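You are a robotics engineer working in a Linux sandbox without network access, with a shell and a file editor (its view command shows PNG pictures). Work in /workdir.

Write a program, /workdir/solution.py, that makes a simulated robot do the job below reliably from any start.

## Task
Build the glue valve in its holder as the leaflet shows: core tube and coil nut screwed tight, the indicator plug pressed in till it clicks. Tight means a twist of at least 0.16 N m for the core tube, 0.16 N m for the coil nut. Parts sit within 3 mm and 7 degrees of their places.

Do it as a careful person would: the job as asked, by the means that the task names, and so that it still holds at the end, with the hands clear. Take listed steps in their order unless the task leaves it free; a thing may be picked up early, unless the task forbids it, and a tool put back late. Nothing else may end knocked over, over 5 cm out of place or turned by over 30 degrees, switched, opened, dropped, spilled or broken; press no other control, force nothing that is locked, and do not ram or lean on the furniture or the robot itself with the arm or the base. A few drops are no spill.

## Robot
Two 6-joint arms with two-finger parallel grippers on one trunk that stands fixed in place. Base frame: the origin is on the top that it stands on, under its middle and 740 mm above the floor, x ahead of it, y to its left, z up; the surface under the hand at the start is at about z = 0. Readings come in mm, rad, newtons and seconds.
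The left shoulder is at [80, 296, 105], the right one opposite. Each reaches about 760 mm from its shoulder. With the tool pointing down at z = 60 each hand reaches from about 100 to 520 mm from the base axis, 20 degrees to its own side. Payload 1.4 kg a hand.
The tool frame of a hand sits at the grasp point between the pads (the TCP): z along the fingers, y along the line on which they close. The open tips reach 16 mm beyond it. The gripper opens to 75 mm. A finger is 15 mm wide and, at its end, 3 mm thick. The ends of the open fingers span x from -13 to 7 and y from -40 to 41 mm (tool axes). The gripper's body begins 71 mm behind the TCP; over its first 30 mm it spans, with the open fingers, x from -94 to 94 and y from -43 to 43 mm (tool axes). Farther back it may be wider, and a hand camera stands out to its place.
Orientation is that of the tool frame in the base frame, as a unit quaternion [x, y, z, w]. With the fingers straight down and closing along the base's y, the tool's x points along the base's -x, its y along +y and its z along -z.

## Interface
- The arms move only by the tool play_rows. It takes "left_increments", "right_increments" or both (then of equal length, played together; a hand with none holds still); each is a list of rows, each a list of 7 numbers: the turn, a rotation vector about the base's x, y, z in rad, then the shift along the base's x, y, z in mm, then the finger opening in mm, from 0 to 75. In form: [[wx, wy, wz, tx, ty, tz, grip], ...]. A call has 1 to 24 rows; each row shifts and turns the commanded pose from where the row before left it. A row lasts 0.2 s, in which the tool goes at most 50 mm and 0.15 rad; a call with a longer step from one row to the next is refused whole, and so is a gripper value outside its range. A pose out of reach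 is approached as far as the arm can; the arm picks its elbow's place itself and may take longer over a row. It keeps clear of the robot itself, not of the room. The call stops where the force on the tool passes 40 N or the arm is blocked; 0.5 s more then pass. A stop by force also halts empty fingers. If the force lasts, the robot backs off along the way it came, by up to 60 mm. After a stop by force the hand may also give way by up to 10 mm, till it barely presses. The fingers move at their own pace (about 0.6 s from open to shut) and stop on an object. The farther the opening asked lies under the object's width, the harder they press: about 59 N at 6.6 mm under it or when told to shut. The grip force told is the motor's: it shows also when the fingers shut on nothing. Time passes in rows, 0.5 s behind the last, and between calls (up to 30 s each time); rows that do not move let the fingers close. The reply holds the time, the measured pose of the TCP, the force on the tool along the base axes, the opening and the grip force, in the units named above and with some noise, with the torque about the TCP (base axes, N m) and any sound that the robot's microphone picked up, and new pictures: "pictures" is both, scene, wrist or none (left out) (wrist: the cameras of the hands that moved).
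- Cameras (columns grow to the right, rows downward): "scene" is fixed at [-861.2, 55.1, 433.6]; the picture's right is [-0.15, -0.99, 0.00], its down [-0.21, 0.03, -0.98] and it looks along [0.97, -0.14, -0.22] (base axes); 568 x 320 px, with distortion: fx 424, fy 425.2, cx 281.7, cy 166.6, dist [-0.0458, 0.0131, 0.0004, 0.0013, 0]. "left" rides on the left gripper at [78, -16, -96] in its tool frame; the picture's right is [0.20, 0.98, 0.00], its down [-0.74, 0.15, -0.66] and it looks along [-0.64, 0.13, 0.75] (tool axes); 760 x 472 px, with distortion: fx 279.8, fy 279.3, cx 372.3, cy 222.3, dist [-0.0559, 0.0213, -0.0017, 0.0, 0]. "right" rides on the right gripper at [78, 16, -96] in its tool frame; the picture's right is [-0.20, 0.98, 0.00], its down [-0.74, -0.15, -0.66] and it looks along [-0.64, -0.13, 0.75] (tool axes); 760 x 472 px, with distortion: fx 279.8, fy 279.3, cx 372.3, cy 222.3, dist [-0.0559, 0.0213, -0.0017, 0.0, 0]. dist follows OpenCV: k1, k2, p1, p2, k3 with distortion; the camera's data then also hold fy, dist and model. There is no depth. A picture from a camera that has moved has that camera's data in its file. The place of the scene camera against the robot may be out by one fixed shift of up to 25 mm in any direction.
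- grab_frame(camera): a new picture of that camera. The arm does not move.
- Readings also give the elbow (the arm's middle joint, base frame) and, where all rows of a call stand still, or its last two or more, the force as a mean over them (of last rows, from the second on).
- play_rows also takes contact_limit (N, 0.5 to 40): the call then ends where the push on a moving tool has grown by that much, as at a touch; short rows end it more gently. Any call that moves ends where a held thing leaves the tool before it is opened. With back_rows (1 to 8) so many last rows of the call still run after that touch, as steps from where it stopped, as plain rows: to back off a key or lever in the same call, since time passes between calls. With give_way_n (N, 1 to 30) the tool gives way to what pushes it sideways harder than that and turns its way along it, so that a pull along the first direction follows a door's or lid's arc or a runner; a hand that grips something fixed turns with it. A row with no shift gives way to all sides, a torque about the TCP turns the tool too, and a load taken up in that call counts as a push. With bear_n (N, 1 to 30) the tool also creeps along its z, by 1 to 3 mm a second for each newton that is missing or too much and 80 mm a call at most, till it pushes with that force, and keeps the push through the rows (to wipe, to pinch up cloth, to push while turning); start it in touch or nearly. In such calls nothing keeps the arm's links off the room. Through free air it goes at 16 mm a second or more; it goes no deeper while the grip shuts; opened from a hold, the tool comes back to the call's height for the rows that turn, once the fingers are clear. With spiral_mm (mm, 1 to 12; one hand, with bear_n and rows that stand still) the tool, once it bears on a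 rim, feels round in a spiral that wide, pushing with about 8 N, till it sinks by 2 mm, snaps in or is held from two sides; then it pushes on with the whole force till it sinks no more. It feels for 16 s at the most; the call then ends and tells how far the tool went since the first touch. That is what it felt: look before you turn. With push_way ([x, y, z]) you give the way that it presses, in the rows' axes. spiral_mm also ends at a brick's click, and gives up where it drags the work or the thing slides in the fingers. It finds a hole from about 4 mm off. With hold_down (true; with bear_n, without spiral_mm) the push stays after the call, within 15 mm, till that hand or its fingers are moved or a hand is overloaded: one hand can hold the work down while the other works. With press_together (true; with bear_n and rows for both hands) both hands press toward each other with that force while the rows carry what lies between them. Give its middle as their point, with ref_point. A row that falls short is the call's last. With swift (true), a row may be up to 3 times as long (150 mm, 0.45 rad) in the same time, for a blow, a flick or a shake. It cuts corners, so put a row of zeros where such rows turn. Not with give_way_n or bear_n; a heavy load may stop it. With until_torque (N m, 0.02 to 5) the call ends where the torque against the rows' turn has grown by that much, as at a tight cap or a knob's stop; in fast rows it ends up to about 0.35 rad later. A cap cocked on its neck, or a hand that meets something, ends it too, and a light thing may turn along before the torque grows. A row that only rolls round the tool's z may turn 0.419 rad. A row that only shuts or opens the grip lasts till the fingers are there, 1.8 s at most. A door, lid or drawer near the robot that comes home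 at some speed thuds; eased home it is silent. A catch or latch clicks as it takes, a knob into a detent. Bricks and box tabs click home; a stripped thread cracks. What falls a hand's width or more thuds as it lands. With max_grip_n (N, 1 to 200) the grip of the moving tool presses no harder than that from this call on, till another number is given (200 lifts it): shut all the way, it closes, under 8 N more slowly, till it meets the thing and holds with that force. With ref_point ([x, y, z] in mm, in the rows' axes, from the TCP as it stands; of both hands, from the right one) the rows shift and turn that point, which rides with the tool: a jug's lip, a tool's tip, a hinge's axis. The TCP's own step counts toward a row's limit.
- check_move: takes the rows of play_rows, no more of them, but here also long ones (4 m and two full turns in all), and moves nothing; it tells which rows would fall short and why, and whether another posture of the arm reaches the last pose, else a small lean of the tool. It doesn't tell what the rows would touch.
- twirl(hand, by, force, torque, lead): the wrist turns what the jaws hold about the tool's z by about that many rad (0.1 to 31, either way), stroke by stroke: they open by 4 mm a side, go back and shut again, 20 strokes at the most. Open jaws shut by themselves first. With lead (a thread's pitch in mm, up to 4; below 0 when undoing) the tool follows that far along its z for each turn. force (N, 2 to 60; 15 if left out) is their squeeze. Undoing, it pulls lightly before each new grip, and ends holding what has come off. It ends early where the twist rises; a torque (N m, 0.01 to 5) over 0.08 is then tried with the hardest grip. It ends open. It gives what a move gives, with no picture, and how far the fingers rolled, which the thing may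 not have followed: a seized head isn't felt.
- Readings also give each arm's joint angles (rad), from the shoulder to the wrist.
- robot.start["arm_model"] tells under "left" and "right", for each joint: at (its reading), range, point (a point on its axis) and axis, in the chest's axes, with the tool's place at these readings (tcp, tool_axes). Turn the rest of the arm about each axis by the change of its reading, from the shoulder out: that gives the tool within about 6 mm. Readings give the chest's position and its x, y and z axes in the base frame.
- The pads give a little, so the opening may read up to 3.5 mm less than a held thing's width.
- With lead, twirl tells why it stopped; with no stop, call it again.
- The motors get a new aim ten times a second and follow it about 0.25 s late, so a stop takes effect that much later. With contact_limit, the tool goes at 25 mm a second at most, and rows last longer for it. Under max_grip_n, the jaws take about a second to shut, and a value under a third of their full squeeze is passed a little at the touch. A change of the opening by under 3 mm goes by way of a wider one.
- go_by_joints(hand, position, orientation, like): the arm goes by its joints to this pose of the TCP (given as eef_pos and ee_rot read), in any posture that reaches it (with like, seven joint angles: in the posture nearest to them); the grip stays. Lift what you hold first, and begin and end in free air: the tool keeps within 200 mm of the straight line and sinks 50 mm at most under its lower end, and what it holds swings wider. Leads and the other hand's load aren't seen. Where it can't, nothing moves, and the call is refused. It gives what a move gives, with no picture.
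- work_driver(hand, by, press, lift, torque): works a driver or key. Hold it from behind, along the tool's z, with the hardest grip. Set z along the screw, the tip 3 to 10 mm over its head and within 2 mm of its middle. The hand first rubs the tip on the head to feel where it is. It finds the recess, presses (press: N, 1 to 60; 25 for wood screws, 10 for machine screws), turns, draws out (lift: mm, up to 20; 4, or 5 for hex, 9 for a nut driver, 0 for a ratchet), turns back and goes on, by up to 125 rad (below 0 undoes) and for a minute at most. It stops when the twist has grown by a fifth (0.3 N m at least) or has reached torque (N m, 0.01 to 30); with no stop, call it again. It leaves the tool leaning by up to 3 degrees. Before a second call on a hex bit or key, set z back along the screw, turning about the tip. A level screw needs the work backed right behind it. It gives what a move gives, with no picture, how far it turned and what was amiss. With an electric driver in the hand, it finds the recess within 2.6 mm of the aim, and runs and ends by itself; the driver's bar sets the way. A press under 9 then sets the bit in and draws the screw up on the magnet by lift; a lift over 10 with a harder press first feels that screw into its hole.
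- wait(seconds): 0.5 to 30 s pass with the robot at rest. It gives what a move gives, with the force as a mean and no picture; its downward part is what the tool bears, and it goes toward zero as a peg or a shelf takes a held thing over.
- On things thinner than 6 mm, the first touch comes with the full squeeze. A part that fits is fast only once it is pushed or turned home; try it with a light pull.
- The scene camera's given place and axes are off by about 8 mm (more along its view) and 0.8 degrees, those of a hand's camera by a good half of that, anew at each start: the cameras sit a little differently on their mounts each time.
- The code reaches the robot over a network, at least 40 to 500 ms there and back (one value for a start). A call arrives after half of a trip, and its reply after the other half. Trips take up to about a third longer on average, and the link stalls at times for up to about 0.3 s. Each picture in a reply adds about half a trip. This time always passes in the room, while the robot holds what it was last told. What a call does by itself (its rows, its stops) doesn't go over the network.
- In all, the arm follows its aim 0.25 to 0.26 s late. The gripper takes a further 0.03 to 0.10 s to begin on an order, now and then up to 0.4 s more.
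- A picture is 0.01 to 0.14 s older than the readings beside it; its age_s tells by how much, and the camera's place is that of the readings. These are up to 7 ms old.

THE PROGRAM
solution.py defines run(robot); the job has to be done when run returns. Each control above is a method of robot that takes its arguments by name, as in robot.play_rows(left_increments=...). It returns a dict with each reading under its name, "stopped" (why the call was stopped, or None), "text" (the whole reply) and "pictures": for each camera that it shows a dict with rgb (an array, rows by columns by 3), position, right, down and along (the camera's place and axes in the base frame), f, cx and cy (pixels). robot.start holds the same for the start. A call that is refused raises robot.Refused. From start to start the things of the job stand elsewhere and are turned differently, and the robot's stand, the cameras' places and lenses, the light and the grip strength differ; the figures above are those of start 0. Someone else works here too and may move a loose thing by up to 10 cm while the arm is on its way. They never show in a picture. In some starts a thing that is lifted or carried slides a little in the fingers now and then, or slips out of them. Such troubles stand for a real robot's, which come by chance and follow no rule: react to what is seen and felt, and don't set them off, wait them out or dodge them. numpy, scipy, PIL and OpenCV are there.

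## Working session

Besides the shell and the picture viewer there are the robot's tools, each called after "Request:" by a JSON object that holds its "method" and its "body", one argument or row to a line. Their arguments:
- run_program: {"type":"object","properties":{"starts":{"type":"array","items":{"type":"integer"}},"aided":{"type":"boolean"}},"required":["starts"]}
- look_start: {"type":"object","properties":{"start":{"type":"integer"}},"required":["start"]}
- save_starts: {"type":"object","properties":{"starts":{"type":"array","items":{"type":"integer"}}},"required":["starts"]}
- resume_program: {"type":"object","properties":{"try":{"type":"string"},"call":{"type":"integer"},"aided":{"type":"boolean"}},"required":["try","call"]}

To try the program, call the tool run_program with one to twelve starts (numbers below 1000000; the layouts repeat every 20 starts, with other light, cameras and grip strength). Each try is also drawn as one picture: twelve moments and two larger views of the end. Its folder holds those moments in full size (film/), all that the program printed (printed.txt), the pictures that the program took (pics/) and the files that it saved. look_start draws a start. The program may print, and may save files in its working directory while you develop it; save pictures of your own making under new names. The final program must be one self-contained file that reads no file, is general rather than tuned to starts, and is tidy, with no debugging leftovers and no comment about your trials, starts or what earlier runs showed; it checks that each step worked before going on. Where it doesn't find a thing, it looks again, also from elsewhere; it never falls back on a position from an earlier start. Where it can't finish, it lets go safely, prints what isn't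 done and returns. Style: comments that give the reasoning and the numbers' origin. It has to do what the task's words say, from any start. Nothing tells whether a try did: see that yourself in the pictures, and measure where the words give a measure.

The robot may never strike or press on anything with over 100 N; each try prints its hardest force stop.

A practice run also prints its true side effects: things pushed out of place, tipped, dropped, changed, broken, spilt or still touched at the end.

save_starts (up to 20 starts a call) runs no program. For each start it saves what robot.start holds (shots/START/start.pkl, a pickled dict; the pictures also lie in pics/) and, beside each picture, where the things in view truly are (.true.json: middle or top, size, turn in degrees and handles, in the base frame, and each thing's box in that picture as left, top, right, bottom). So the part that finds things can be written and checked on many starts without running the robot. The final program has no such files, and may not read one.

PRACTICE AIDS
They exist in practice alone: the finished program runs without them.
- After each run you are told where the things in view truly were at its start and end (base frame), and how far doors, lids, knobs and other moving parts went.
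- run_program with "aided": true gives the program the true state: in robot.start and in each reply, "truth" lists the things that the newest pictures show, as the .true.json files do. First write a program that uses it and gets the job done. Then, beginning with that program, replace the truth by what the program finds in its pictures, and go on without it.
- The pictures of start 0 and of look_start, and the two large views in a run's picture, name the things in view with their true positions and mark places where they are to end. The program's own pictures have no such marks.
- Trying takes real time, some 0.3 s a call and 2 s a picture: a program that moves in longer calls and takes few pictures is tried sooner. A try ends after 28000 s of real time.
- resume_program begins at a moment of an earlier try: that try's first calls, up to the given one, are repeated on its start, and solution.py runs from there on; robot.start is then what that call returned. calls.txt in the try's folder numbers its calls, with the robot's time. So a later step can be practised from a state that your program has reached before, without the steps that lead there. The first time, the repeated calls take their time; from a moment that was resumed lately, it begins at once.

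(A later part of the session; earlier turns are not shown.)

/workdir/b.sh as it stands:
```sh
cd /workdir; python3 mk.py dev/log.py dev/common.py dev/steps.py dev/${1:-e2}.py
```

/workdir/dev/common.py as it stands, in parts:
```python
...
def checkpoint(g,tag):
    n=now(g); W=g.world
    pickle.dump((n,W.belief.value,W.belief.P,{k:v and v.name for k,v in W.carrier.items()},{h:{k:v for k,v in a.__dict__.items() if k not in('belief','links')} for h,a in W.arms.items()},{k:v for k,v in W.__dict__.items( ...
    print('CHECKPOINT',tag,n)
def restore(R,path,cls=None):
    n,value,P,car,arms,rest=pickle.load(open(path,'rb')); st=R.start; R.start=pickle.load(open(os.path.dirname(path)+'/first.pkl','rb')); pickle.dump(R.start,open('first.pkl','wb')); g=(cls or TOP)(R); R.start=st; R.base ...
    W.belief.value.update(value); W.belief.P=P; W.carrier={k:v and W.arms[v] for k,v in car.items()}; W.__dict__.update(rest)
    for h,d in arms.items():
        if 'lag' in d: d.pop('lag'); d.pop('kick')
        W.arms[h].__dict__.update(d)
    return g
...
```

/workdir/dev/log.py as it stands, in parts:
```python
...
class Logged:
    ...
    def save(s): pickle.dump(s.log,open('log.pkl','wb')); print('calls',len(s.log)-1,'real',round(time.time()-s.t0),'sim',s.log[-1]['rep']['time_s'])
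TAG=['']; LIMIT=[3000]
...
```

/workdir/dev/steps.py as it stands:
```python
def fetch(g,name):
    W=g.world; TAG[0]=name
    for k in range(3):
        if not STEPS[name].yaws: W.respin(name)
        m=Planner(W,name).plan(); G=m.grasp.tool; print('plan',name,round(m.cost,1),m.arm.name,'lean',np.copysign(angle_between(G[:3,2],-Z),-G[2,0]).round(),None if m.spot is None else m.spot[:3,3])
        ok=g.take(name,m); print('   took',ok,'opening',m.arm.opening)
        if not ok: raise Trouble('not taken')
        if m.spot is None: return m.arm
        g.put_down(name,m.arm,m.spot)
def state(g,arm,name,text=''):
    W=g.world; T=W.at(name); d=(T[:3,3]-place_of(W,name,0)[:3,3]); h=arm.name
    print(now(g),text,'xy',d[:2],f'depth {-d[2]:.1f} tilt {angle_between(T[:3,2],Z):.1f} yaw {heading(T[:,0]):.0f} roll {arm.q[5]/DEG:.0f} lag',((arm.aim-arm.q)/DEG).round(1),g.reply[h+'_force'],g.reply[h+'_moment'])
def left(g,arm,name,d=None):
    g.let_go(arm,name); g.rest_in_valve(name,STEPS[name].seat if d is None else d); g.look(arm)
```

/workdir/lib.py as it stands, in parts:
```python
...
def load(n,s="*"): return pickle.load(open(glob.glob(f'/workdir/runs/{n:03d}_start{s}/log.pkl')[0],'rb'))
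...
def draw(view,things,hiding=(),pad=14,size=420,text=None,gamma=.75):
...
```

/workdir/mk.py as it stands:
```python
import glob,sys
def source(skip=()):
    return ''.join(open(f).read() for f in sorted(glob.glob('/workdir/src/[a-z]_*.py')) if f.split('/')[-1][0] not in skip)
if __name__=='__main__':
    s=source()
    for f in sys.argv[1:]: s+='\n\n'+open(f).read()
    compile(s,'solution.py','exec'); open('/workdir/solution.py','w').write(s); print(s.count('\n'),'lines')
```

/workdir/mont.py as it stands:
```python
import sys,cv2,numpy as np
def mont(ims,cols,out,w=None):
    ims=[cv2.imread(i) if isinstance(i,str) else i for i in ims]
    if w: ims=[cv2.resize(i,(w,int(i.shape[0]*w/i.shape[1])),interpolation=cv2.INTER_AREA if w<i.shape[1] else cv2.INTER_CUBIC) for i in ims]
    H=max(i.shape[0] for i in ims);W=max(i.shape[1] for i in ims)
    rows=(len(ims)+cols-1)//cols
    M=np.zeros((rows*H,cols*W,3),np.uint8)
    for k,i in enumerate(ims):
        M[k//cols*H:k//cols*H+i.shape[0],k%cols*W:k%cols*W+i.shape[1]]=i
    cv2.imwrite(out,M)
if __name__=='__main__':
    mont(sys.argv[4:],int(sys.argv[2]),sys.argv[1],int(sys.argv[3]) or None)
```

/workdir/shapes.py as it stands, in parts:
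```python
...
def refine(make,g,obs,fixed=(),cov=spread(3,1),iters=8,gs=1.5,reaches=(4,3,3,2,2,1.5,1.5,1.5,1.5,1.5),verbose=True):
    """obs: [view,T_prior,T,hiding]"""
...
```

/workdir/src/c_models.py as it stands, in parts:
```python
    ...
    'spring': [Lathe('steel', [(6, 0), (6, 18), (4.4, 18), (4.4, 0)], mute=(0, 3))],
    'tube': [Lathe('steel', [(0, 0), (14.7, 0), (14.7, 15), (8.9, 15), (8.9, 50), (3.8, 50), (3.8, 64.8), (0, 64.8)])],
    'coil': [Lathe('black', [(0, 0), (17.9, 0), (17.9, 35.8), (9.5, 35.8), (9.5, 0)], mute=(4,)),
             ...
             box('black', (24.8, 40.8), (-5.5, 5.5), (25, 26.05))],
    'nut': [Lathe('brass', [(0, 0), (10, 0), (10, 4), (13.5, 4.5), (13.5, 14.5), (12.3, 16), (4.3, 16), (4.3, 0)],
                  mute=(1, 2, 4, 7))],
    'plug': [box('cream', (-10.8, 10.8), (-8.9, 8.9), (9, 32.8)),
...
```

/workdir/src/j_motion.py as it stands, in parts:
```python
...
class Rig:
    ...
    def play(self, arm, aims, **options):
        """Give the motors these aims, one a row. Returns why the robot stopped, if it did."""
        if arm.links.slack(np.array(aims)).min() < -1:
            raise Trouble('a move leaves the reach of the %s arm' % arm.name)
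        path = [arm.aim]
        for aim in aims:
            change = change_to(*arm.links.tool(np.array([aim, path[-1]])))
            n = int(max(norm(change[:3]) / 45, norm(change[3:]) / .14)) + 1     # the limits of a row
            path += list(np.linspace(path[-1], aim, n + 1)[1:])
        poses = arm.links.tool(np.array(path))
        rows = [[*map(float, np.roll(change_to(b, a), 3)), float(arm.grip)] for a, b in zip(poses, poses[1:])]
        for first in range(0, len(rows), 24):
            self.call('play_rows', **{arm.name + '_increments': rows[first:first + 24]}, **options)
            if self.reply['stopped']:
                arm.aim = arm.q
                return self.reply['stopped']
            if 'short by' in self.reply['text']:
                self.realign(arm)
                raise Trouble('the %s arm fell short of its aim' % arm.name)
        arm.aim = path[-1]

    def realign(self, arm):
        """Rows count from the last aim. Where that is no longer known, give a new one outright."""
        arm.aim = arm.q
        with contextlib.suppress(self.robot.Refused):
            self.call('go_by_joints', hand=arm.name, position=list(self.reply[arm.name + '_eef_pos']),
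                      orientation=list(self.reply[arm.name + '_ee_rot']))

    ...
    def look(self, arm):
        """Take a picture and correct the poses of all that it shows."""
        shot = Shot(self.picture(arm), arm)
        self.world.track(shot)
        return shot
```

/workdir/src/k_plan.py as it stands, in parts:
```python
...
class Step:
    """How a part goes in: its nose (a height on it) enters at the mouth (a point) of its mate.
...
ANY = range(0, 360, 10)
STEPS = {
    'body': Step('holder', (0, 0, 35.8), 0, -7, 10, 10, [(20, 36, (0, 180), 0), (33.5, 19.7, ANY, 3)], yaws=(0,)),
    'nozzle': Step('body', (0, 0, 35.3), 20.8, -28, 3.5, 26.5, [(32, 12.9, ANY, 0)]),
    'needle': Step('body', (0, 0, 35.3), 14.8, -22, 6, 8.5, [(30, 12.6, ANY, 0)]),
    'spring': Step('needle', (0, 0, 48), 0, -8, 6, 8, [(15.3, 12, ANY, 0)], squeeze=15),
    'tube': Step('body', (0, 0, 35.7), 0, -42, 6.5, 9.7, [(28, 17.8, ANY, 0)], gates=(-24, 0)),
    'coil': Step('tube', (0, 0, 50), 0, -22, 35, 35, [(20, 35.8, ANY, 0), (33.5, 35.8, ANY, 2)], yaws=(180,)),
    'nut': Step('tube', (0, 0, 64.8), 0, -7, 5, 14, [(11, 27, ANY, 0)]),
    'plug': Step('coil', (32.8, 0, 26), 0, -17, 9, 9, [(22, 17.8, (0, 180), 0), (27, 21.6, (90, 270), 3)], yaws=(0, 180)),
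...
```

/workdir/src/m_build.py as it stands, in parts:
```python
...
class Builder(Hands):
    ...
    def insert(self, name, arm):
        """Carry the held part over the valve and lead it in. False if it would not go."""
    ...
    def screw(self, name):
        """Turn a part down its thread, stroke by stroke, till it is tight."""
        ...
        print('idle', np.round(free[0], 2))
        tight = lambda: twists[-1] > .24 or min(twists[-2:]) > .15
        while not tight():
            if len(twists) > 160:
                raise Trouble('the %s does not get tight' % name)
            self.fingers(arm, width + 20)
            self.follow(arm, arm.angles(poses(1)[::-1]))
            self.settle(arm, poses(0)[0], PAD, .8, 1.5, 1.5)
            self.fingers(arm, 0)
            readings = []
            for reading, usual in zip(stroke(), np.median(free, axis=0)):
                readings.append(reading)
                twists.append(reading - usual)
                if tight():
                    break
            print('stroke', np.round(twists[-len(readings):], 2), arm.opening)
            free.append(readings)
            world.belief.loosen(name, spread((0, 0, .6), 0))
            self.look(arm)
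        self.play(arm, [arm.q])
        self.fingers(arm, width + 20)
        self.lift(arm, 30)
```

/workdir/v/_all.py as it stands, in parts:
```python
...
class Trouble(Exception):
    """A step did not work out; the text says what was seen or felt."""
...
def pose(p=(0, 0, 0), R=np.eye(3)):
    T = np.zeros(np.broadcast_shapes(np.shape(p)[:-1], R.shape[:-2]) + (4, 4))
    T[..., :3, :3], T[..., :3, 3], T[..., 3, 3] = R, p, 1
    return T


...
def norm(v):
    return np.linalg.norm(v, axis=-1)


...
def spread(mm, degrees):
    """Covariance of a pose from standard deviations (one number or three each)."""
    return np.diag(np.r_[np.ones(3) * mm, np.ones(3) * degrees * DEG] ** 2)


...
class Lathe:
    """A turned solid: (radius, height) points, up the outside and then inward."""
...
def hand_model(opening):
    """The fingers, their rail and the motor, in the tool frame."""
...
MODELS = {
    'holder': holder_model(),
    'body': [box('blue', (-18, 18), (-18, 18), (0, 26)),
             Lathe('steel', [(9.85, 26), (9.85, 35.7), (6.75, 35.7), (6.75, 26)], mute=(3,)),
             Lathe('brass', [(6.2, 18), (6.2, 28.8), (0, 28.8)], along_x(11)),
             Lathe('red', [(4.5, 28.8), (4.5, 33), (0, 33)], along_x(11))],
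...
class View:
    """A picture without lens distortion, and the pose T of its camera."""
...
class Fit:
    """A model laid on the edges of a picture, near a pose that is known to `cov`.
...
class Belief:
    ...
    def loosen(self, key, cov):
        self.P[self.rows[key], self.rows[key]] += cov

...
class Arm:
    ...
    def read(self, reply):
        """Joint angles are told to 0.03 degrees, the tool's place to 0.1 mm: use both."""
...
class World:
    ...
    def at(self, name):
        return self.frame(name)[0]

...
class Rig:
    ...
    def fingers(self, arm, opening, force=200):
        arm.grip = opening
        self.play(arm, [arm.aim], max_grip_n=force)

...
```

View /workdir/v/a.png

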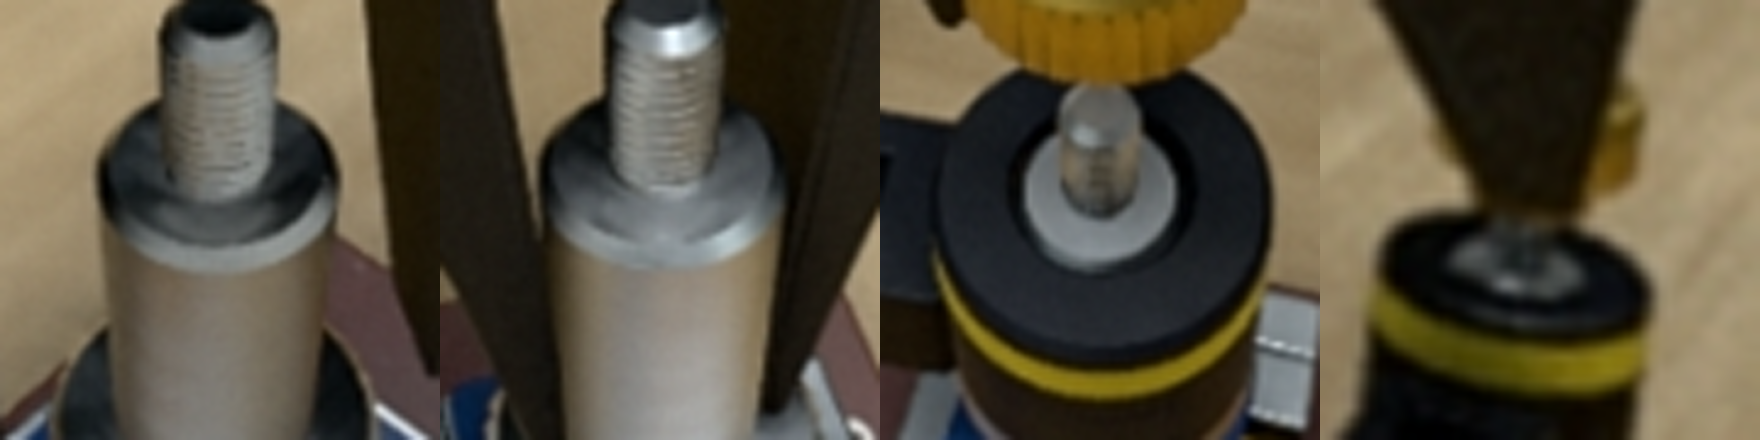

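```bash
cd /workdir; cat > obs.py <<'E'
from lib import *
from shapes import refine
def observations(name,runs,start=1,maxd=260):
    O=[]
    for run in runs:
        for e in load(run,start):
            if 'world' not in e: continue
            val,car,Tc,Th,text,tag=e['world']; h=[k for k in e['args'] if k.endswith('increments')][0].split('_')[0]
            if name not in car or car[name] not in(None,h): continue
            P=lambda n:Th@val[n] if car[n] else val[n]
            if norm(P(name)[:3,3]-Tc[:3,3])>maxd or tag!=name: continue
            v=View(e['rep']['pictures'][h],Tc); hid=[(hand_model(round(e['rep'][h+'_opening'])),Th)]+[(MODELS[n],P(n)) for n in car if n!=name and car[n] in(None,h)]
            f=Fit(v,MODELS[name],P(name),spread(1.5,1.5),hid)
            if f.quality>.3 and f.count>60: O.append([v,P(name),f.T,hid])
    print(name,len(O),'views'); return O
E
cat > w7.py <<'E'
from obs import *
def tube(g):
    r0,z0,c0,d0,r1,z1,c1,d1,r2,z2,c2,d2=g
    return [Lathe('steel',[(0,0),(r0,0),(r0,z0-d0),(r0-c0,z0),(r1,z0),(r1,z1-d1),(r1-c1,z1),(r2,z1),(r2,z2-d2),(r2-c2,z2),(0,z2)])]
O=observations('tube',(16,17,18,20,21,23))[:40]
g=refine(tube,[14.9,14,1.5,1.5,8.9,50,1.3,1.3,3.9,65,1.2,1.2],O,fixed=(9,),cov=spread(1,1),gs=1,reaches=(2,2,2,1.5,1.5,1.5,1.5,1.5))
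ims=[draw(o[0],[(tube(g),o[2])],o[3]) for o in O[::len(O)//4][:4]]
def nut(g):
    r,h,c,d,z0,rh,c0=g
    return [Lathe('brass',[(0,0),(10,0),(10,z0-.3),(r,z0),(r,h-d),(r-c,h),(rh,h),(rh,0)],mute=(1,2,7))]
O=observations('nut',(25,))
g=refine(nut,[13,16,1,1,4,4.3,0],O,fixed=(1,6),cov=spread(.5,1),gs=1,reaches=(2,2,2,1.5,1.5,1.5,1.5,1.5))
ims+=[draw(o[0],[(nut(g),o[2])],o[3]) for o in O[::len(O)//4][:4]]
mont(ims,4,'v/a.png',400)
E
python3 w7.py
```

```text
tube 28 views
g [15.06, 13.78, 0.49, 0.94, 9.03, 50.22, 1.14, 1.52, 3.96, 65.0, 1.1, 1.89] 
  sd [0.03 0.08 0.03 0.08 0.02 0.07 0.02 0.04 0.02 0.   0.05 0.09] q [0.49 0.51 0.52 0.41 0.49 0.5  0.5  0.51 0.49 0.46 0.48 0.62 0.55 0.51 0.53 0.43 0.51 0.49 0.48 0.38 0.48 0.43 0.47 0.47 0.54 0.48 0.55 0.48]
nut 11 views
g [13.16, 16.0, 0.81, 0.98, 5.62, 4.65, 0.0] 
  sd [0.04 0.   0.04 0.06 0.09 0.04 0.  ] q [0.6  0.49 0.53 0.6  0.57 0.66 0.68 0.68 0.68 0.67 0.67]
```

View /workdir/v/a.png

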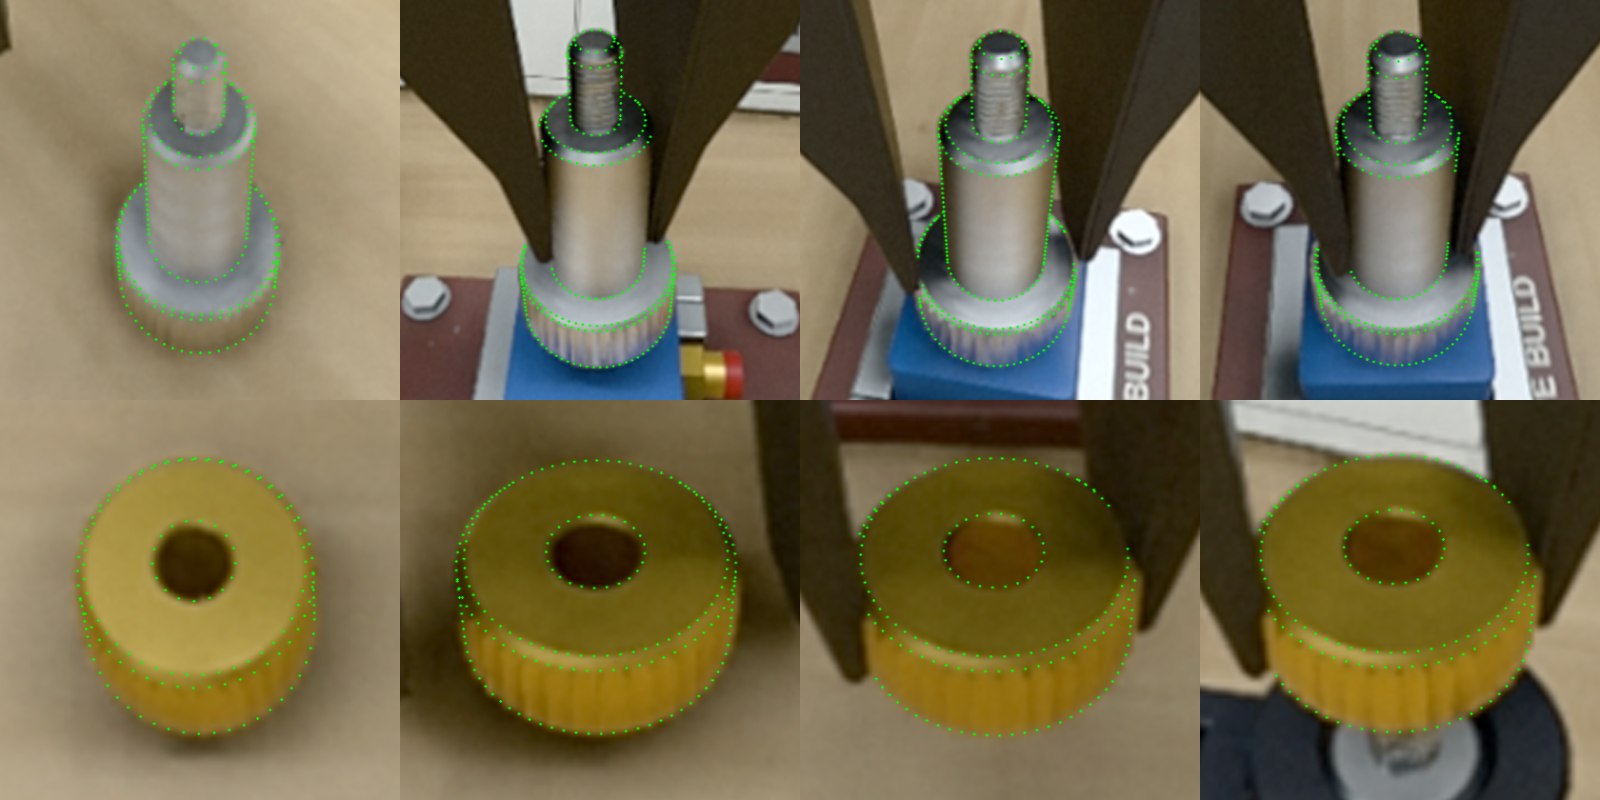

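```bash
cd /workdir; python3 - <<'E'
p='src/c_models.py'; s=open(p).read()
s=s.replace("""[Lathe('steel', [(0, 0), (14.7, 0), (14.7, 15), (8.9, 15), (8.9, 50), (3.8, 50), (3.8, 64.8), (0, 64.8)])],""",
"""[Lathe('steel', [(0, 0), (15, 0), (15, 13), (14.5, 13.9), (9, 13.9), (9, 48.7), (7.9, 50.2), (4, 50.2),
                             (4, 63.1), (2.9, 65), (0, 65)], mute=(3,))],""")
s=s.replace("[(0, 0), (10, 0), (10, 4), (13.5, 4.5), (13.5, 14.5), (12.3, 16), (4.3, 16), (4.3, 0)],\n                  mute=(1, 2, 4, 7))]",
"[(0, 0), (10, 0), (10, 5.3), (13.1, 5.6), (13.1, 15), (12.3, 16), (4.6, 16), (4.6, 0)],\n                  mute=(1, 2, 7))]")
open(p,'w').write(s)
p='src/k_plan.py'; s=open(p).read()
s=s.replace("0, -22, 35, 35, [(20, 35.8","0, -22, 36, 36, [(20, 35.8").replace("Step('tube', (0, 0, 64.8), 0, -7, 5, 14, [(11, 27, ANY, 0)])","Step('tube', (0, 0, 65), 0, -7, 6, 15, [(11, 26.2, ANY, 0)])").replace("(28, 17.8, ANY, 0)","(28, 18, ANY, 0)")
open(p,'w').write(s)
p='src/j_motion.py'; s=open(p).read()
s=s.replace('''            if self.reply['stopped']:
                arm.aim = arm.q
                return self.reply['stopped']
''','''            if stopped := self.reply['stopped']:
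                self.realign(arm)
                return stopped
''')
open(p,'w').write(s)
p='src/m_build.py'; s=open(p).read()
s=s.replace('''            world.belief.loosen(name, spread((0, 0, .6), 0))
''','''            world.belief.value[name] = pose(-len(readings) / 20 * Z) @ world.at(name)      # about 1 mm a turn
            world.belief.loosen(name, spread((.1, .1, .5), .3))
''')
open(p,'w').write(s)
E
cat > dev/e2.py <<'E'
def run(robot):
    R=Logged(robot); LIMIT[0]=600
    try:
        g=restore(R,'/workdir/runs/025_start1/ck_nutin.pkl'); W=g.world; arm=W.arms['right']; TAG[0]='nut'; g.realign(arm); arm.kick*=0
        left(g,arm,'nut',6.2); g.screw('nut'); g.look(arm); print({k:R.truth[k]['yaw'] for k in ('coil','nut','tube')}); checkpoint(g,'nut')
        arm=fetch(g,'plug'); checkpoint(g,'plughold'); STEPS['plug'].lead=3; print(g.insert('plug',arm)); state(g,arm,'plug'); checkpoint(g,'plugin')
    except Exception: traceback.print_exc()
    R.save()
E
./b.sh
```

```text
1622 lines
```

Request:
{"method": "resume_program", "body": {
  "try": "025_start1",
  "call": 612,
  "aided": true
}}

```text
start 1: the program ran to its end; ended at 1695 s after 277 calls; force stops 0; side effects: none; picture: runs/026_start1/film.png
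truly, at the start (base frame, mm): valve body middle [300.0, -29.0, 18.0], turned -7.0 degrees; brass nozzle middle [322.0, -193.0, 17.0], turned -150.0 degrees; armature needle middle [388.0, 204.0, 6.0], turned -157.0 degrees; return spring middle [444.0, -7.0, 33.0], turned -88.0 degrees; round coil middle [396.0, -423.0, 18.0], turned -64.0 degrees; core tube middle [267.0, 41.0, 33.0], turned 31.0 degrees; coil nut middle [270.0, -185.0, 8.0], turned -136.0 degrees; indicator plug middle [446.0, -51.0, 39.0], turned -88.0 degrees; leaflet middle [613.0, -111.0, 133.0], turned -93.0 degrees; shim carton middle [680.0, 250.0, 26.0], turned -90.0 degrees; valve parts block middle [443.0, 15.0, 15.0], turned -88.0 degrees
truly, at the end (base frame, mm): valve body middle [376.0, -211.0, 46.0], turned 94.0 degrees; brass nozzle middle [375.0, -204.0, 57.0], turned 169.0 degrees; round coil middle [394.0, -256.0, 21.0], turned -163.0 degrees; core tube middle [380.0, -249.0, 31.0], turned 14.0 degrees; indicator plug middle [446.0, -51.0, 39.0], turned -88.0 degrees; valve parts block middle [443.0, 15.0, 15.0], turned -88.0 degrees; leaflet middle [613.0, -111.0, 133.0], turned -93.0 degrees; exchange valve middle [295.0, 720.0, 23.0], turned -90.0 degrees
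.01 0.02] depth 9.4 sd [0.46 0.46 1.87] z 107.3 tilt 0.0 | true [384, -278, 15] foot -5 tilt 120 yaw 169
stroke [-0.03 -0.01  0.02  0.02  0.01  0.01  0.01 -0.03  0.03 -0.    0.01 -0.   -0.  ] 0.0
756 r screw nut hol=0.67/0.6 nut=0.11/0.4 | xy [0.01 0.02] depth 10.1 sd [0.47 0.47 1.94] z 106.6 tilt 0.0 | true [384, -278, 15] foot -5 tilt 120 yaw 169
stroke [-0.    0.02 -0.02  0.04 -0.02 -0.01 -0.06  0.    0.02 -0.01 -0.04 -0.02 -0.01] 0.0
776 r screw nut hol=0.66/0.6 nut=0.15/2.5 | xy [0.01 0.03] depth 10.7 sd [0.48 0.48 2.  ] z 106.0 tilt 0.0 | true [384, -278, 15] foot -5 tilt 120 yaw 169
stroke [ 0.02 -0.01 -0.02  0.   -0.01 -0.06 -0.02  0.01 -0.02 -0.01 -0.01  0.03 -0.  ] 0.0
794 r screw nut hol=0.66/0.8 nut=0.16/2.4 | xy [0.01 0.03] depth 11.4 sd [0.49 0.49 2.06] z 105.3 tilt 0.0 | true [384, -278, 15] foot -5 tilt 120 yaw 169
stroke [-0.    0.02 -0.02 -0.    0.01  0.02 -0.04 -0.    0.09  0.01  0.02  0.    0.02] 0.0
814 r screw nut hol=0.67/1.0 nut=0.14/2.5 | xy [0.01 0.03] depth 12.0 sd [0.5  0.5  2.12] z 104.7 tilt 0.0 | true [384, -278, 15] foot -5 tilt 120 yaw 169
stroke [ 0.01  0.03  0.03 -0.01 -0.02 -0.03 -0.02 -0.01  0.02 -0.01  0.02  0.01 -0.03] 0.0
834 r screw nut hol=0.67/0.6 nut=0.14/2.2 | xy [0.01 0.03] depth 12.7 sd [0.51 0.51 2.18] z 104.1 tilt 0.0 | true [384, -278, 15] foot -5 tilt 120 yaw 169
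stroke [-0.   -0.01 -0.   -0.01  0.01  0.01 -0.03  0.05  0.03 -0.03  0.    0.01  0.03] 0.0
853 r screw nut hol=0.67/1.0 nut=0.15/3.0 | xy [0.01 0.04] depth 13.3 sd [0.52 0.52 2.24] z 103.4 tilt 0.0 | true [384, -278, 15] foot -5 tilt 120 yaw 169
stroke [-0.   -0.01 -0.01 -0.02 -0.01 -0.02  0.02  0.02  0.01 -0.01 -0.   -0.02 -0.01] 0.0
871 r screw nut hol=0.67/1.0 nut=0.16/2.6 | xy [0.01 0.04] depth 14.0 sd [0.53 0.53 2.29] z 102.8 tilt 0.0 | true [384, -278, 15] foot -5 tilt 120 yaw 169
stroke [-0.01  0.01 -0.01  0.01  0.02  0.   -0.02  0.    0.02  0.03  0.   -0.   -0.01] 0.0
889 r screw nut hol=0.67/0.4 nut=0.17/2.6 | xy [0.01 0.04] depth 14.6 sd [0.54 0.54 2.35] z 102.1 tilt 0.0 | true [384, -278, 15] foot -5 tilt 120 yaw 169
Traceback (most recent call last):
  File "solution.py", line 1619, in run
    left(g,arm,'nut',6.2); g.screw('nut'); g.look(arm); print({k:R.truth[k]['yaw'] for k in ('coil','nut','tube')}); checkpoint(g,'nut')
                           ~~~~~~~^^^^^^^
  File "solution.py", line 1486, in screw
    raise Trouble('the %s does not get tight' % name)
<run_path>.Trouble: the nut does not get tight
calls 277 real 431 sim 1694.7
```

```bash
cd /workdir; head -c -2200 runs/026_start1/printed.txt | sed 's/ sd \[[^]]*\]//; s/hol=[^ ]* //' | cut -c1-150
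```

```text
   ! 614 play_rows stopped in row 1 (right hand): the held thing left the tool; the commanded pose is now the measured one | [] None
619 r left nut tub=0.08/0.5 nut=0.08/1.9 | xy [0.   0.01] depth 6.2 z 110.5 tilt 0.0 | true [384, -278, 15] foot -5 tilt 120 yaw 169
623 r reach nut tub=0.17/0.2 nut=0.08/0.4 | xy [0.   0.01] depth 6.2 z 110.5 tilt 0.0 | true [384, -278, 15] foot -5 tilt 120 yaw 169
idle [ 0.07  0.06  0.06  0.04  0.02  0.02  0.04  0.02 -0.01  0.01  0.01  0.07  0.07]
stroke [-0.05 -0.01 -0.03  0.01  0.04 -0.02 -0.    0.03  0.02  0.02  0.04 -0.05 -0.02] 0.0
656 r screw nut nut=0.13/1.2 | xy [0.   0.02] depth 6.8 z 109.9 tilt 0.0 | true [384, -278, 15] foot -5 tilt 120 yaw 169
stroke [ 0.03 -0.02 -0.04 -0.03 -0.    0.04  0.03 -0.    0.01  0.04  0.    0.   -0.  ] 0.0
676 r screw nut nut=0.11/1.3 | xy [0.   0.02] depth 7.5 z 109.2 tilt 0.0 | true [384, -278, 15] foot -5 tilt 120 yaw 169
stroke [-0.03 -0.02 -0.   -0.02 -0.    0.01  0.03  0.01  0.02 -0.03 -0.01  0.01 -0.01] 0.0
696 r screw nut nut=0.12/0.9 | xy [0.   0.02] depth 8.1 z 108.6 tilt 0.0 | true [384, -278, 15] foot -5 tilt 120 yaw 169
stroke [ 0.03  0.    0.   -0.   -0.07  0.06 -0.   -0.    0.04 -0.    0.02 -0.03 -0.  ] 0.0
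716 r screw nut nut=0.12/2.8 | xy [0.01 0.02] depth 8.8 z 107.9 tilt 0.0 | true [384, -278, 15] foot -5 tilt 120 yaw 169
stroke [-0.06 -0.01 -0.01  0.04 -0.    0.01 -0.01 -0.01 -0.    0.02 -0.03 -0.01 -0.  ] 0.0
736 r screw nut nut=0.14/2.9 | xy [0.01 0.02] depth 9.4 z 107.3 tilt 0.0 | true [384, -278, 15] foot -5 tilt 120 yaw 169
stroke [-0.03 -0.01  0.02  0.02  0.01  0.01  0.01 -0.03  0.03 -0.    0.01 -0.   -0.  ] 0.0
756 r screw nut nut=0.11/0.4 | xy [0.01 0.02] depth 10.1 z 106.6 tilt 0
```

```bash
cd /workdir; cat > w2.py <<'E'
from lib import *
L=load(26,1)
for i in (0,1,2):
    e=L[i]; r=e['rep']; print(i,e['call'],e['args'] if i==1 else '',r['time_s'],r['right_eef_pos'],r['right_joint angles'],r['right_opening'],r['right_force'])
print(L[1]['rep']['text'])
for run,s in((2,1),(3,1),(4,1),(5,1),(6,1),(7,1),(18,1)):
    try: L=load(run,s)
    except Exception: continue
    for a,b in zip(L,L[1:]):
        if b['call']=='go_by_joints':
            h=b['args']['hand']; print(run,round(b['rep']['time_s']-a['rep']['time_s'],1),np.round(np.array(b['args']['position'])-a['rep'][h+'_eef_pos']),np.round(np.array(b['args']['position'])-b['rep'][h+'_eef_pos'],1)); break
E
python3 w2.py
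```

```text
0 start  1152.3 [379.4, -171.8, 130.7] [0.391, 0.372, 0.0, 1.349, 1.333, 1.573, -0.059] 24.6 [-2.0, 0.6, 2.7]
1 go_by_joints {'hand': 'right', 'position': [397.6, -294.0, 124.9], 'orientation': [0.004, 1.0, 0.006, -0.005]} 1153.8 [389.5, -244.9, 128.0] [0.058, 0.426, 0.0, 1.314, 1.421, 1.365, 0.051] 21.4 [-3.1, 1.7, -2.7]
2 play_rows  1154.8 [396.1, -294.6, 126.2] [0.0, 0.435, 0.0, 1.292, 1.426, 1.543, 0.03] 2.9 [1.8, 0.6, 0.7]
time_s: 1153.8
left_eef_pos: [234.7, 330.5, 163.5]
left_ee_rot: [-0.113, 0.993, 0.007, 0.021]
left_force: [0.5, 0.2, 0.9]
left_moment: [-0.03, 0.03, 0.01]
left_opening: 20.4
left_grasp_force: 0.0
left_joint angles: [-0.176, -0.22, 0.0, 1.861, 1.457, 1.581, 0.051]
left_elbow: [23.1, 293.1, 362.9]
right_eef_pos: [389.5, -244.9, 128.0]
right_ee_rot: [-0.002, 0.995, 0.103, -0.015]
right_force: [-3.1, 1.7, -2.7]
right_moment: [0.06, 0.03, -0.04]
right_opening: 21.4
right_grasp_force: 0.1
right_joint angles: [0.058, 0.426, 0.0, 1.314, 1.421, 1.365, 0.051]
right_elbow: [189.0, -293.1, 344.9]
chest position: [-0.1, -0.2, 105.1]
chest axes: [[1.0, -0.0001, 0.0], [0.0001, 1.0, 0.0], [0.0, 0.0, 1.0]]Traceback (most recent call last):
  File "/workdir/w2.py", line 10, in <module>
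    if b['call']=='go_by_joints':
       ~^^^^^^^^
KeyError: 'call'
```

```bash
cd /workdir; sed -i 's/R.start=st; R.base=n; W=g.world/R.start=st; R.base=n; W=g.world; g.reply=st/' dev/common.py
python3 - <<'E'
p='src/m_build.py'; s=open(p).read()
s=s.replace('''            self.fingers(arm, 0)
            readings = []
''','''            self.fingers(arm, 0)
            if abs(arm.opening - width) > 4:
                raise Trouble('the fingers do not find the %s to turn it' % name)
            readings = []
''')
open(p,'w').write(s)
E
./b.sh
```

```text
1624 lines
```

Request:
{"method": "resume_program", "body": {
  "try": "025_start1",
  "call": 612,
  "aided": true
}}

```text
start 1: the program ran to its end; ended at 1820 s after 372 calls; force stops 0; side effects: gv plug is still touched; picture: runs/027_start1/film.png
truly, at the start (base frame, mm): valve body middle [300.0, -29.0, 18.0], turned -7.0 degrees; brass nozzle middle [322.0, -193.0, 17.0], turned -150.0 degrees; armature needle middle [388.0, 204.0, 6.0], turned -157.0 degrees; return spring middle [444.0, -7.0, 33.0], turned -88.0 degrees; round coil middle [396.0, -423.0, 18.0], turned -64.0 degrees; core tube middle [267.0, 41.0, 33.0], turned 31.0 degrees; coil nut middle [270.0, -185.0, 8.0], turned -136.0 degrees; indicator plug middle [446.0, -51.0, 39.0], turned -88.0 degrees; leaflet middle [613.0, -111.0, 133.0], turned -93.0 degrees; shim carton middle [680.0, 250.0, 26.0], turned -90.0 degrees; valve parts block middle [443.0, 15.0, 15.0], turned -88.0 degrees
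truly, at the end (base frame, mm): valve body middle [375.0, -177.0, 44.0], turned -91.0 degrees; round coil middle [375.0, -157.0, 84.0], turned -89.0 degrees; core tube middle [375.0, -170.0, 85.0], turned -17.0 degrees; coil nut middle [375.0, -170.0, 111.0], turned -125.0 degrees; indicator plug middle [376.0, -142.0, 111.0], turned -86.0 degrees; valve parts block middle [444.0, 15.0, 15.0], turned -88.0 degrees; leaflet middle [613.0, -111.0, 133.0], turned -93.0 degrees
ol=0.57/0.8 plu=0.43/0.7 coi=0.41/1.9 | xy [6.97 1.38] depth -4.8 sd [0.45 1.06 0.62] z 96.5 tilt 5.7 | true [377, -145, 113] foot 94 tilt 6 yaw -84
979 r hover plug hol=0.79/1.2 plu=0.56/0.9 coi=0.67/0.6 | xy [1.26 1.04] depth -7.2 sd [0.2  0.53 0.57] z 98.9 tilt 6.1 | true [376, -140, 116] foot 97 tilt 6 yaw -85
980 l hover plug hol=0.58/0.7 coi=0.39/1.6 plu=0.45/0.3 | xy [1.33 1.09] depth -7.3 sd [0.22 0.45 0.39] z 99.0 tilt 6.1 | true [377, -140, 116] foot 97 tilt 6 yaw -85
   ! 983 play_rows None | ['right hand out of reach, approached as far as the arm can: row 3 (row 3: joint 4 at its end (1 is at the shoulder); short by 14.0 mm and 0.035 rad)'] None
Traceback (most recent call last):
  File "solution.py", line 1622, in run
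    arm=fetch(g,'plug'); checkpoint(g,'plughold'); STEPS['plug'].lead=3; print(g.insert('plug',arm)); state(g,arm,'plug'); checkpoint(g,'plugin')
                                                                               ~~~~~~~~^^^^^^^^^^^^
  File "solution.py", line 1440, in insert
    self.hover(arm, name, lambda: pose(aside) @ self.goal(name, gate, yaw), eyes)
    ~~~~~~~~~~^^^^^^^^^^^^^^^^^^^^^^^^^^^^^^^^^^^^^^^^^^^^^^^^^^^^^^^^^^^^^^^^^^^
  File "solution.py", line 1422, in hover
    self.settle(arm, over(), nose, .35, 1, 1.2)
    ~~~~~~~~~~~^^^^^^^^^^^^^^^^^^^^^^^^^^^^^^^^
  File "solution.py", line 1000, in settle
    self.pulse(arm, steps[(norm(miss - steps @ J.T) ** 2 + norm(scatter) ** 2).argmin()])
    ~~~~~~~~~~^^^^^^^^^^^^^^^^^^^^^^^^^^^^^^^^^^^^^^^^^^^^^^^^^^^^^^^^^^^^^^^^^^^^^^^^^^^
  File "solution.py", line 1593, in pulse
    q,aim,kick=arm.q.copy(),arm.aim.copy(),arm.kick.copy(); _pulse(g,arm,wanted); g.robot.log[-1]['pulse']=(arm.name,q,aim,kick,wanted,arm.q.copy(),arm.aim.copy())
                                                            ~~~~~~^^^^^^^^^^^^^^
  File "solution.py", line 978, in pulse
    self.play(arm, [before + way * size] * 2 + [before + wanted])
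    ~~~~~~~~~^^^^^^^^^^^^^^^^^^^^^^^^^^^^^^^^^^^^^^^^^^^^^^^^^^^^
  File "solution.py", line 1597, in play
    q,aim=arm.q.copy(),arm.aim.copy(); r=_play(g,arm,aims,**k); g.robot.log[-1]['play']=(arm.name,q,aim,np.array(aims),arm.q.copy(),g.held_by(arm),sys._getframe(1).f_code.co_name); return r
                                         ~~~~~^^^^^^^^^^^^^^^^
  File "solution.py", line 941, in play
    raise Trouble('the %s arm fell short of its aim' % arm.name)
<run_path>.Trouble: the right arm fell short of its aim
calls 372 real 623 sim 1820.0
```

```bash
cd /workdir; head -c -2200 runs/027_start1/printed.txt | sed 's/ sd \[[^]]*\]//; s/hol=[^ ]* //' | cut -c1-150
```

```text
617 r left nut tub=0.27/0.2 nut=0.53/0.9 | xy [ 0.21 -0.  ] depth 6.5 z 110.3 tilt 0.3 | true [375, -170, 118] foot 110 tilt 0 yaw -124
620 r reach nut nut=0.56/0.8 tub=0.39/0.4 | xy [0.25 0.04] depth 6.4 z 110.3 tilt 0.1 | true [375, -170, 118] foot 110 tilt 0 yaw -124
623 r reach nut nut=0.55/0.7 tub=0.27/0.4 | xy [0.26 0.07] depth 6.4 z 110.3 tilt 0.1 | true [375, -170, 118] foot 110 tilt 0 yaw -124
628 r reach nut nut=0.58/1.2 tub=0.34/0.3 | xy [0.3  0.09] depth 6.4 z 110.3 tilt 0.3 | true [375, -170, 118] foot 110 tilt 0 yaw -124
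idle [ 0.05  0.07  0.04  0.01  0.05  0.02  0.04 -0.01  0.03  0.05  0.08  0.04  0.02]
stroke [ 0.06  0.    0.06  0.07 -0.01  0.07  0.02  0.06 -0.    0.04 -0.01 -0.01  0.03] 24.8
662 r screw nut nut=0.59/1.1 tub=0.46/0.3 | xy [0.24 0.02] depth 7.0 z 109.7 tilt 0.3 | true [375, -170, 118] foot 110 tilt 0 yaw 2
stroke [-0.02  0.    0.01  0.01  0.05  0.01  0.04  0.07  0.02  0.03 -0.04  0.01  0.02] 24.6
681 r screw nut nut=0.56/1.7 | xy [ 0.18 -0.02] depth 7.8 z 108.9 tilt 0.3 | true [375, -170, 117] foot 109 tilt 0 yaw 127
stroke [ 0.01  0.01  0.01  0.03  0.    0.05  0.03  0.02  0.05 -0.03 -0.05  0.04  0.  ] 24.4
700 r screw nut nut=0.55/0.7 | xy [ 0.14 -0.05] depth 8.3 z 108.4 tilt 0.4 | true [375, -170, 116] foot 108 tilt 0 yaw -106
stroke [ 0.02  0.02 -0.02  0.01 -0.01 -0.05  0.   -0.04  0.05 -0.02  0.01  0.04  0.02] 24.6
720 r screw nut nut=0.57/1.6 | xy [0.13 0.07] depth 9.0 z 107.6 tilt 0.4 | true [375, -170, 115] foot 107 tilt 0 yaw 20
stroke [ 0.01  0.02 -0.    0.01  0.03 -0.01 -0.02  0.01  0.01  0.01 -0.02  0.03  0.03] 24.4
741 r screw nut nut=0.60/0.5 | xy [0.09 0.08] depth 9.9 z 106.8 tilt 0.5 | true [375, -170, 114] foot 106 tilt 0 yaw 147
stroke [ 0.01 -0.03 -0.01  0.    0.01  0.04 -0.02 -0.    0.02 -0.01  0.04  0.06  0.02] 24.8
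761 r screw nut nut=0.54/1.4 | xy [0.09 0.22] depth 10.6 z 106.0 tilt 0.7 | true [376, -170, 114] foot 106 tilt 1 yaw -86
stroke [ 0.01  0.04  0.03  0.    0.01 -0.    0.02  0.03 -0.01  0.03  0.   -0.03  0.02] 24.8
783 r screw nut nut=0.60/1.5 | xy [0.09 0.34] depth 11.3 z 105.2 tilt 1.0 | true [376, -170, 113] foot 105 tilt 1 yaw 40
stroke [-0.02  0.02 -0.01 -0.04  0.06 -0.01  0.02  0.03  0.01 -0.   -0.   -0.03 -0.  ] 24.4
813 r screw nut nut=0.59/1.6 | xy [0.11 0.48] depth 12.0 z 104.6 tilt 1.4 | true [376, -171, 112] foot 104 tilt 1 yaw 167
stroke [ 0.02 -0.02  0.05  0.02  0.03  0.01 -0.    0.02 -0.02 -0.    0.05  0.02 -0.03] 24.6
843 r screw nut nut=0.57/2.0 | xy [0.15 0.66] depth 12.7 z 103.9 tilt 1.7 | true [377, -171, 112] foot 103 tilt 1 yaw -66
stroke [0.01 0.04 0.23 0.74] 24.6
864 r screw nut tub=0.18/0.2 nut=0.41/2.5 | xy [-0.24  0.57] depth 12.0 z 104.6 tilt 1.3 | true [375, -169, 111] foot 103 tilt 1 yaw -126
869 r run nut nut=0.19/0.9 tub=0.61/0.4 | xy [-0.26  0.56] depth 12.0 z 104.6 tilt 1.3 | true [375, -170, 111] foot 103 tilt 0 yaw -125
{'coil': -89.0, 'nut': -125.0, 'tube': -17.0}
CHECKPOINT nut 869
plan plug 5.5 right lean 8.0 None
872 r reach plug plu=0.75/1.8 |  z 21.8 tilt 0.5 | true [446, -51, 39] foot 21 tilt 0 yaw -88
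876 r reach plug plu=0.59/1.5 |  z 21.8 tilt 0.5 | true [446, -51, 39] foot 21 tilt 0 yaw -88
890 r reach plug plu=0.50/0.9 |  z 21.8 tilt 0.5 | true [446, -51, 39] foot 21 tilt 0 yaw -88
904 r take plug plu=0.49/0.6 |  z 21.8 tilt 1.5 | true [447, -51, 39] foot 21 tilt 1 yaw -88
907 r take plug plu=0.48/0.5 |  z 55.4 tilt 2.7 | true [450, -51, 72] foot 54 tilt 3 yaw -87
   took True opening 17.4
CHECKPOINT plughold 907
909 r insert plug plu=0.44/0.3 coi=0.60/1.0 | xy [4.59 0.75] depth -22.7 z 114.3 tilt 0.5 | true [374, -143, 131] foot 114 tilt 0 yaw -85
935 r hover plug plu=0.49/0.4 coi=0.66/0.7 | xy [1.12 0.34] depth -4.4 z 96.0 tilt 3.0 | true [375, -139, 112] foot 94 tilt 3 yaw -86
948 r hover plug plu=0.50/0.4 coi=0.67/0.8 | xy [2.37 1.2 ] depth -4.1 z 95.8 tilt 3.9 | true [376, -140, 112] foot 94 tilt 4 yaw -86
961 r hover plug plu=0.50/0.4 coi=0.67/0.6 | xy [2.08 0.7 ] depth -5.1 z 96.7 tilt 4.6 | true [376, -140, 113] foot 95 tilt 4 yaw -86
963 r insert plug plu=0.53/0.7 coi=0.69/0.2 | xy [5.7 0.9] depth -2.8 z 94.4 tilt 5.7 | true [376, -143, 111] foot 93 tilt 6 yaw -85
966 l witnesses plug plu=0.43/0.7 coi=0.41/1.9 | xy [6.97 1.38] depth -4.8 z 96.5 tilt 5.7 | true [377, -145, 113] foot 94 tilt 6 yaw -84
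979 r hover plug plu=0.56/0.9 coi=0.67/0.6 | xy [1.26 1.04] depth -7.2 z 98.9 tilt 6.1 | true [376, -140, 116] foot 97
```

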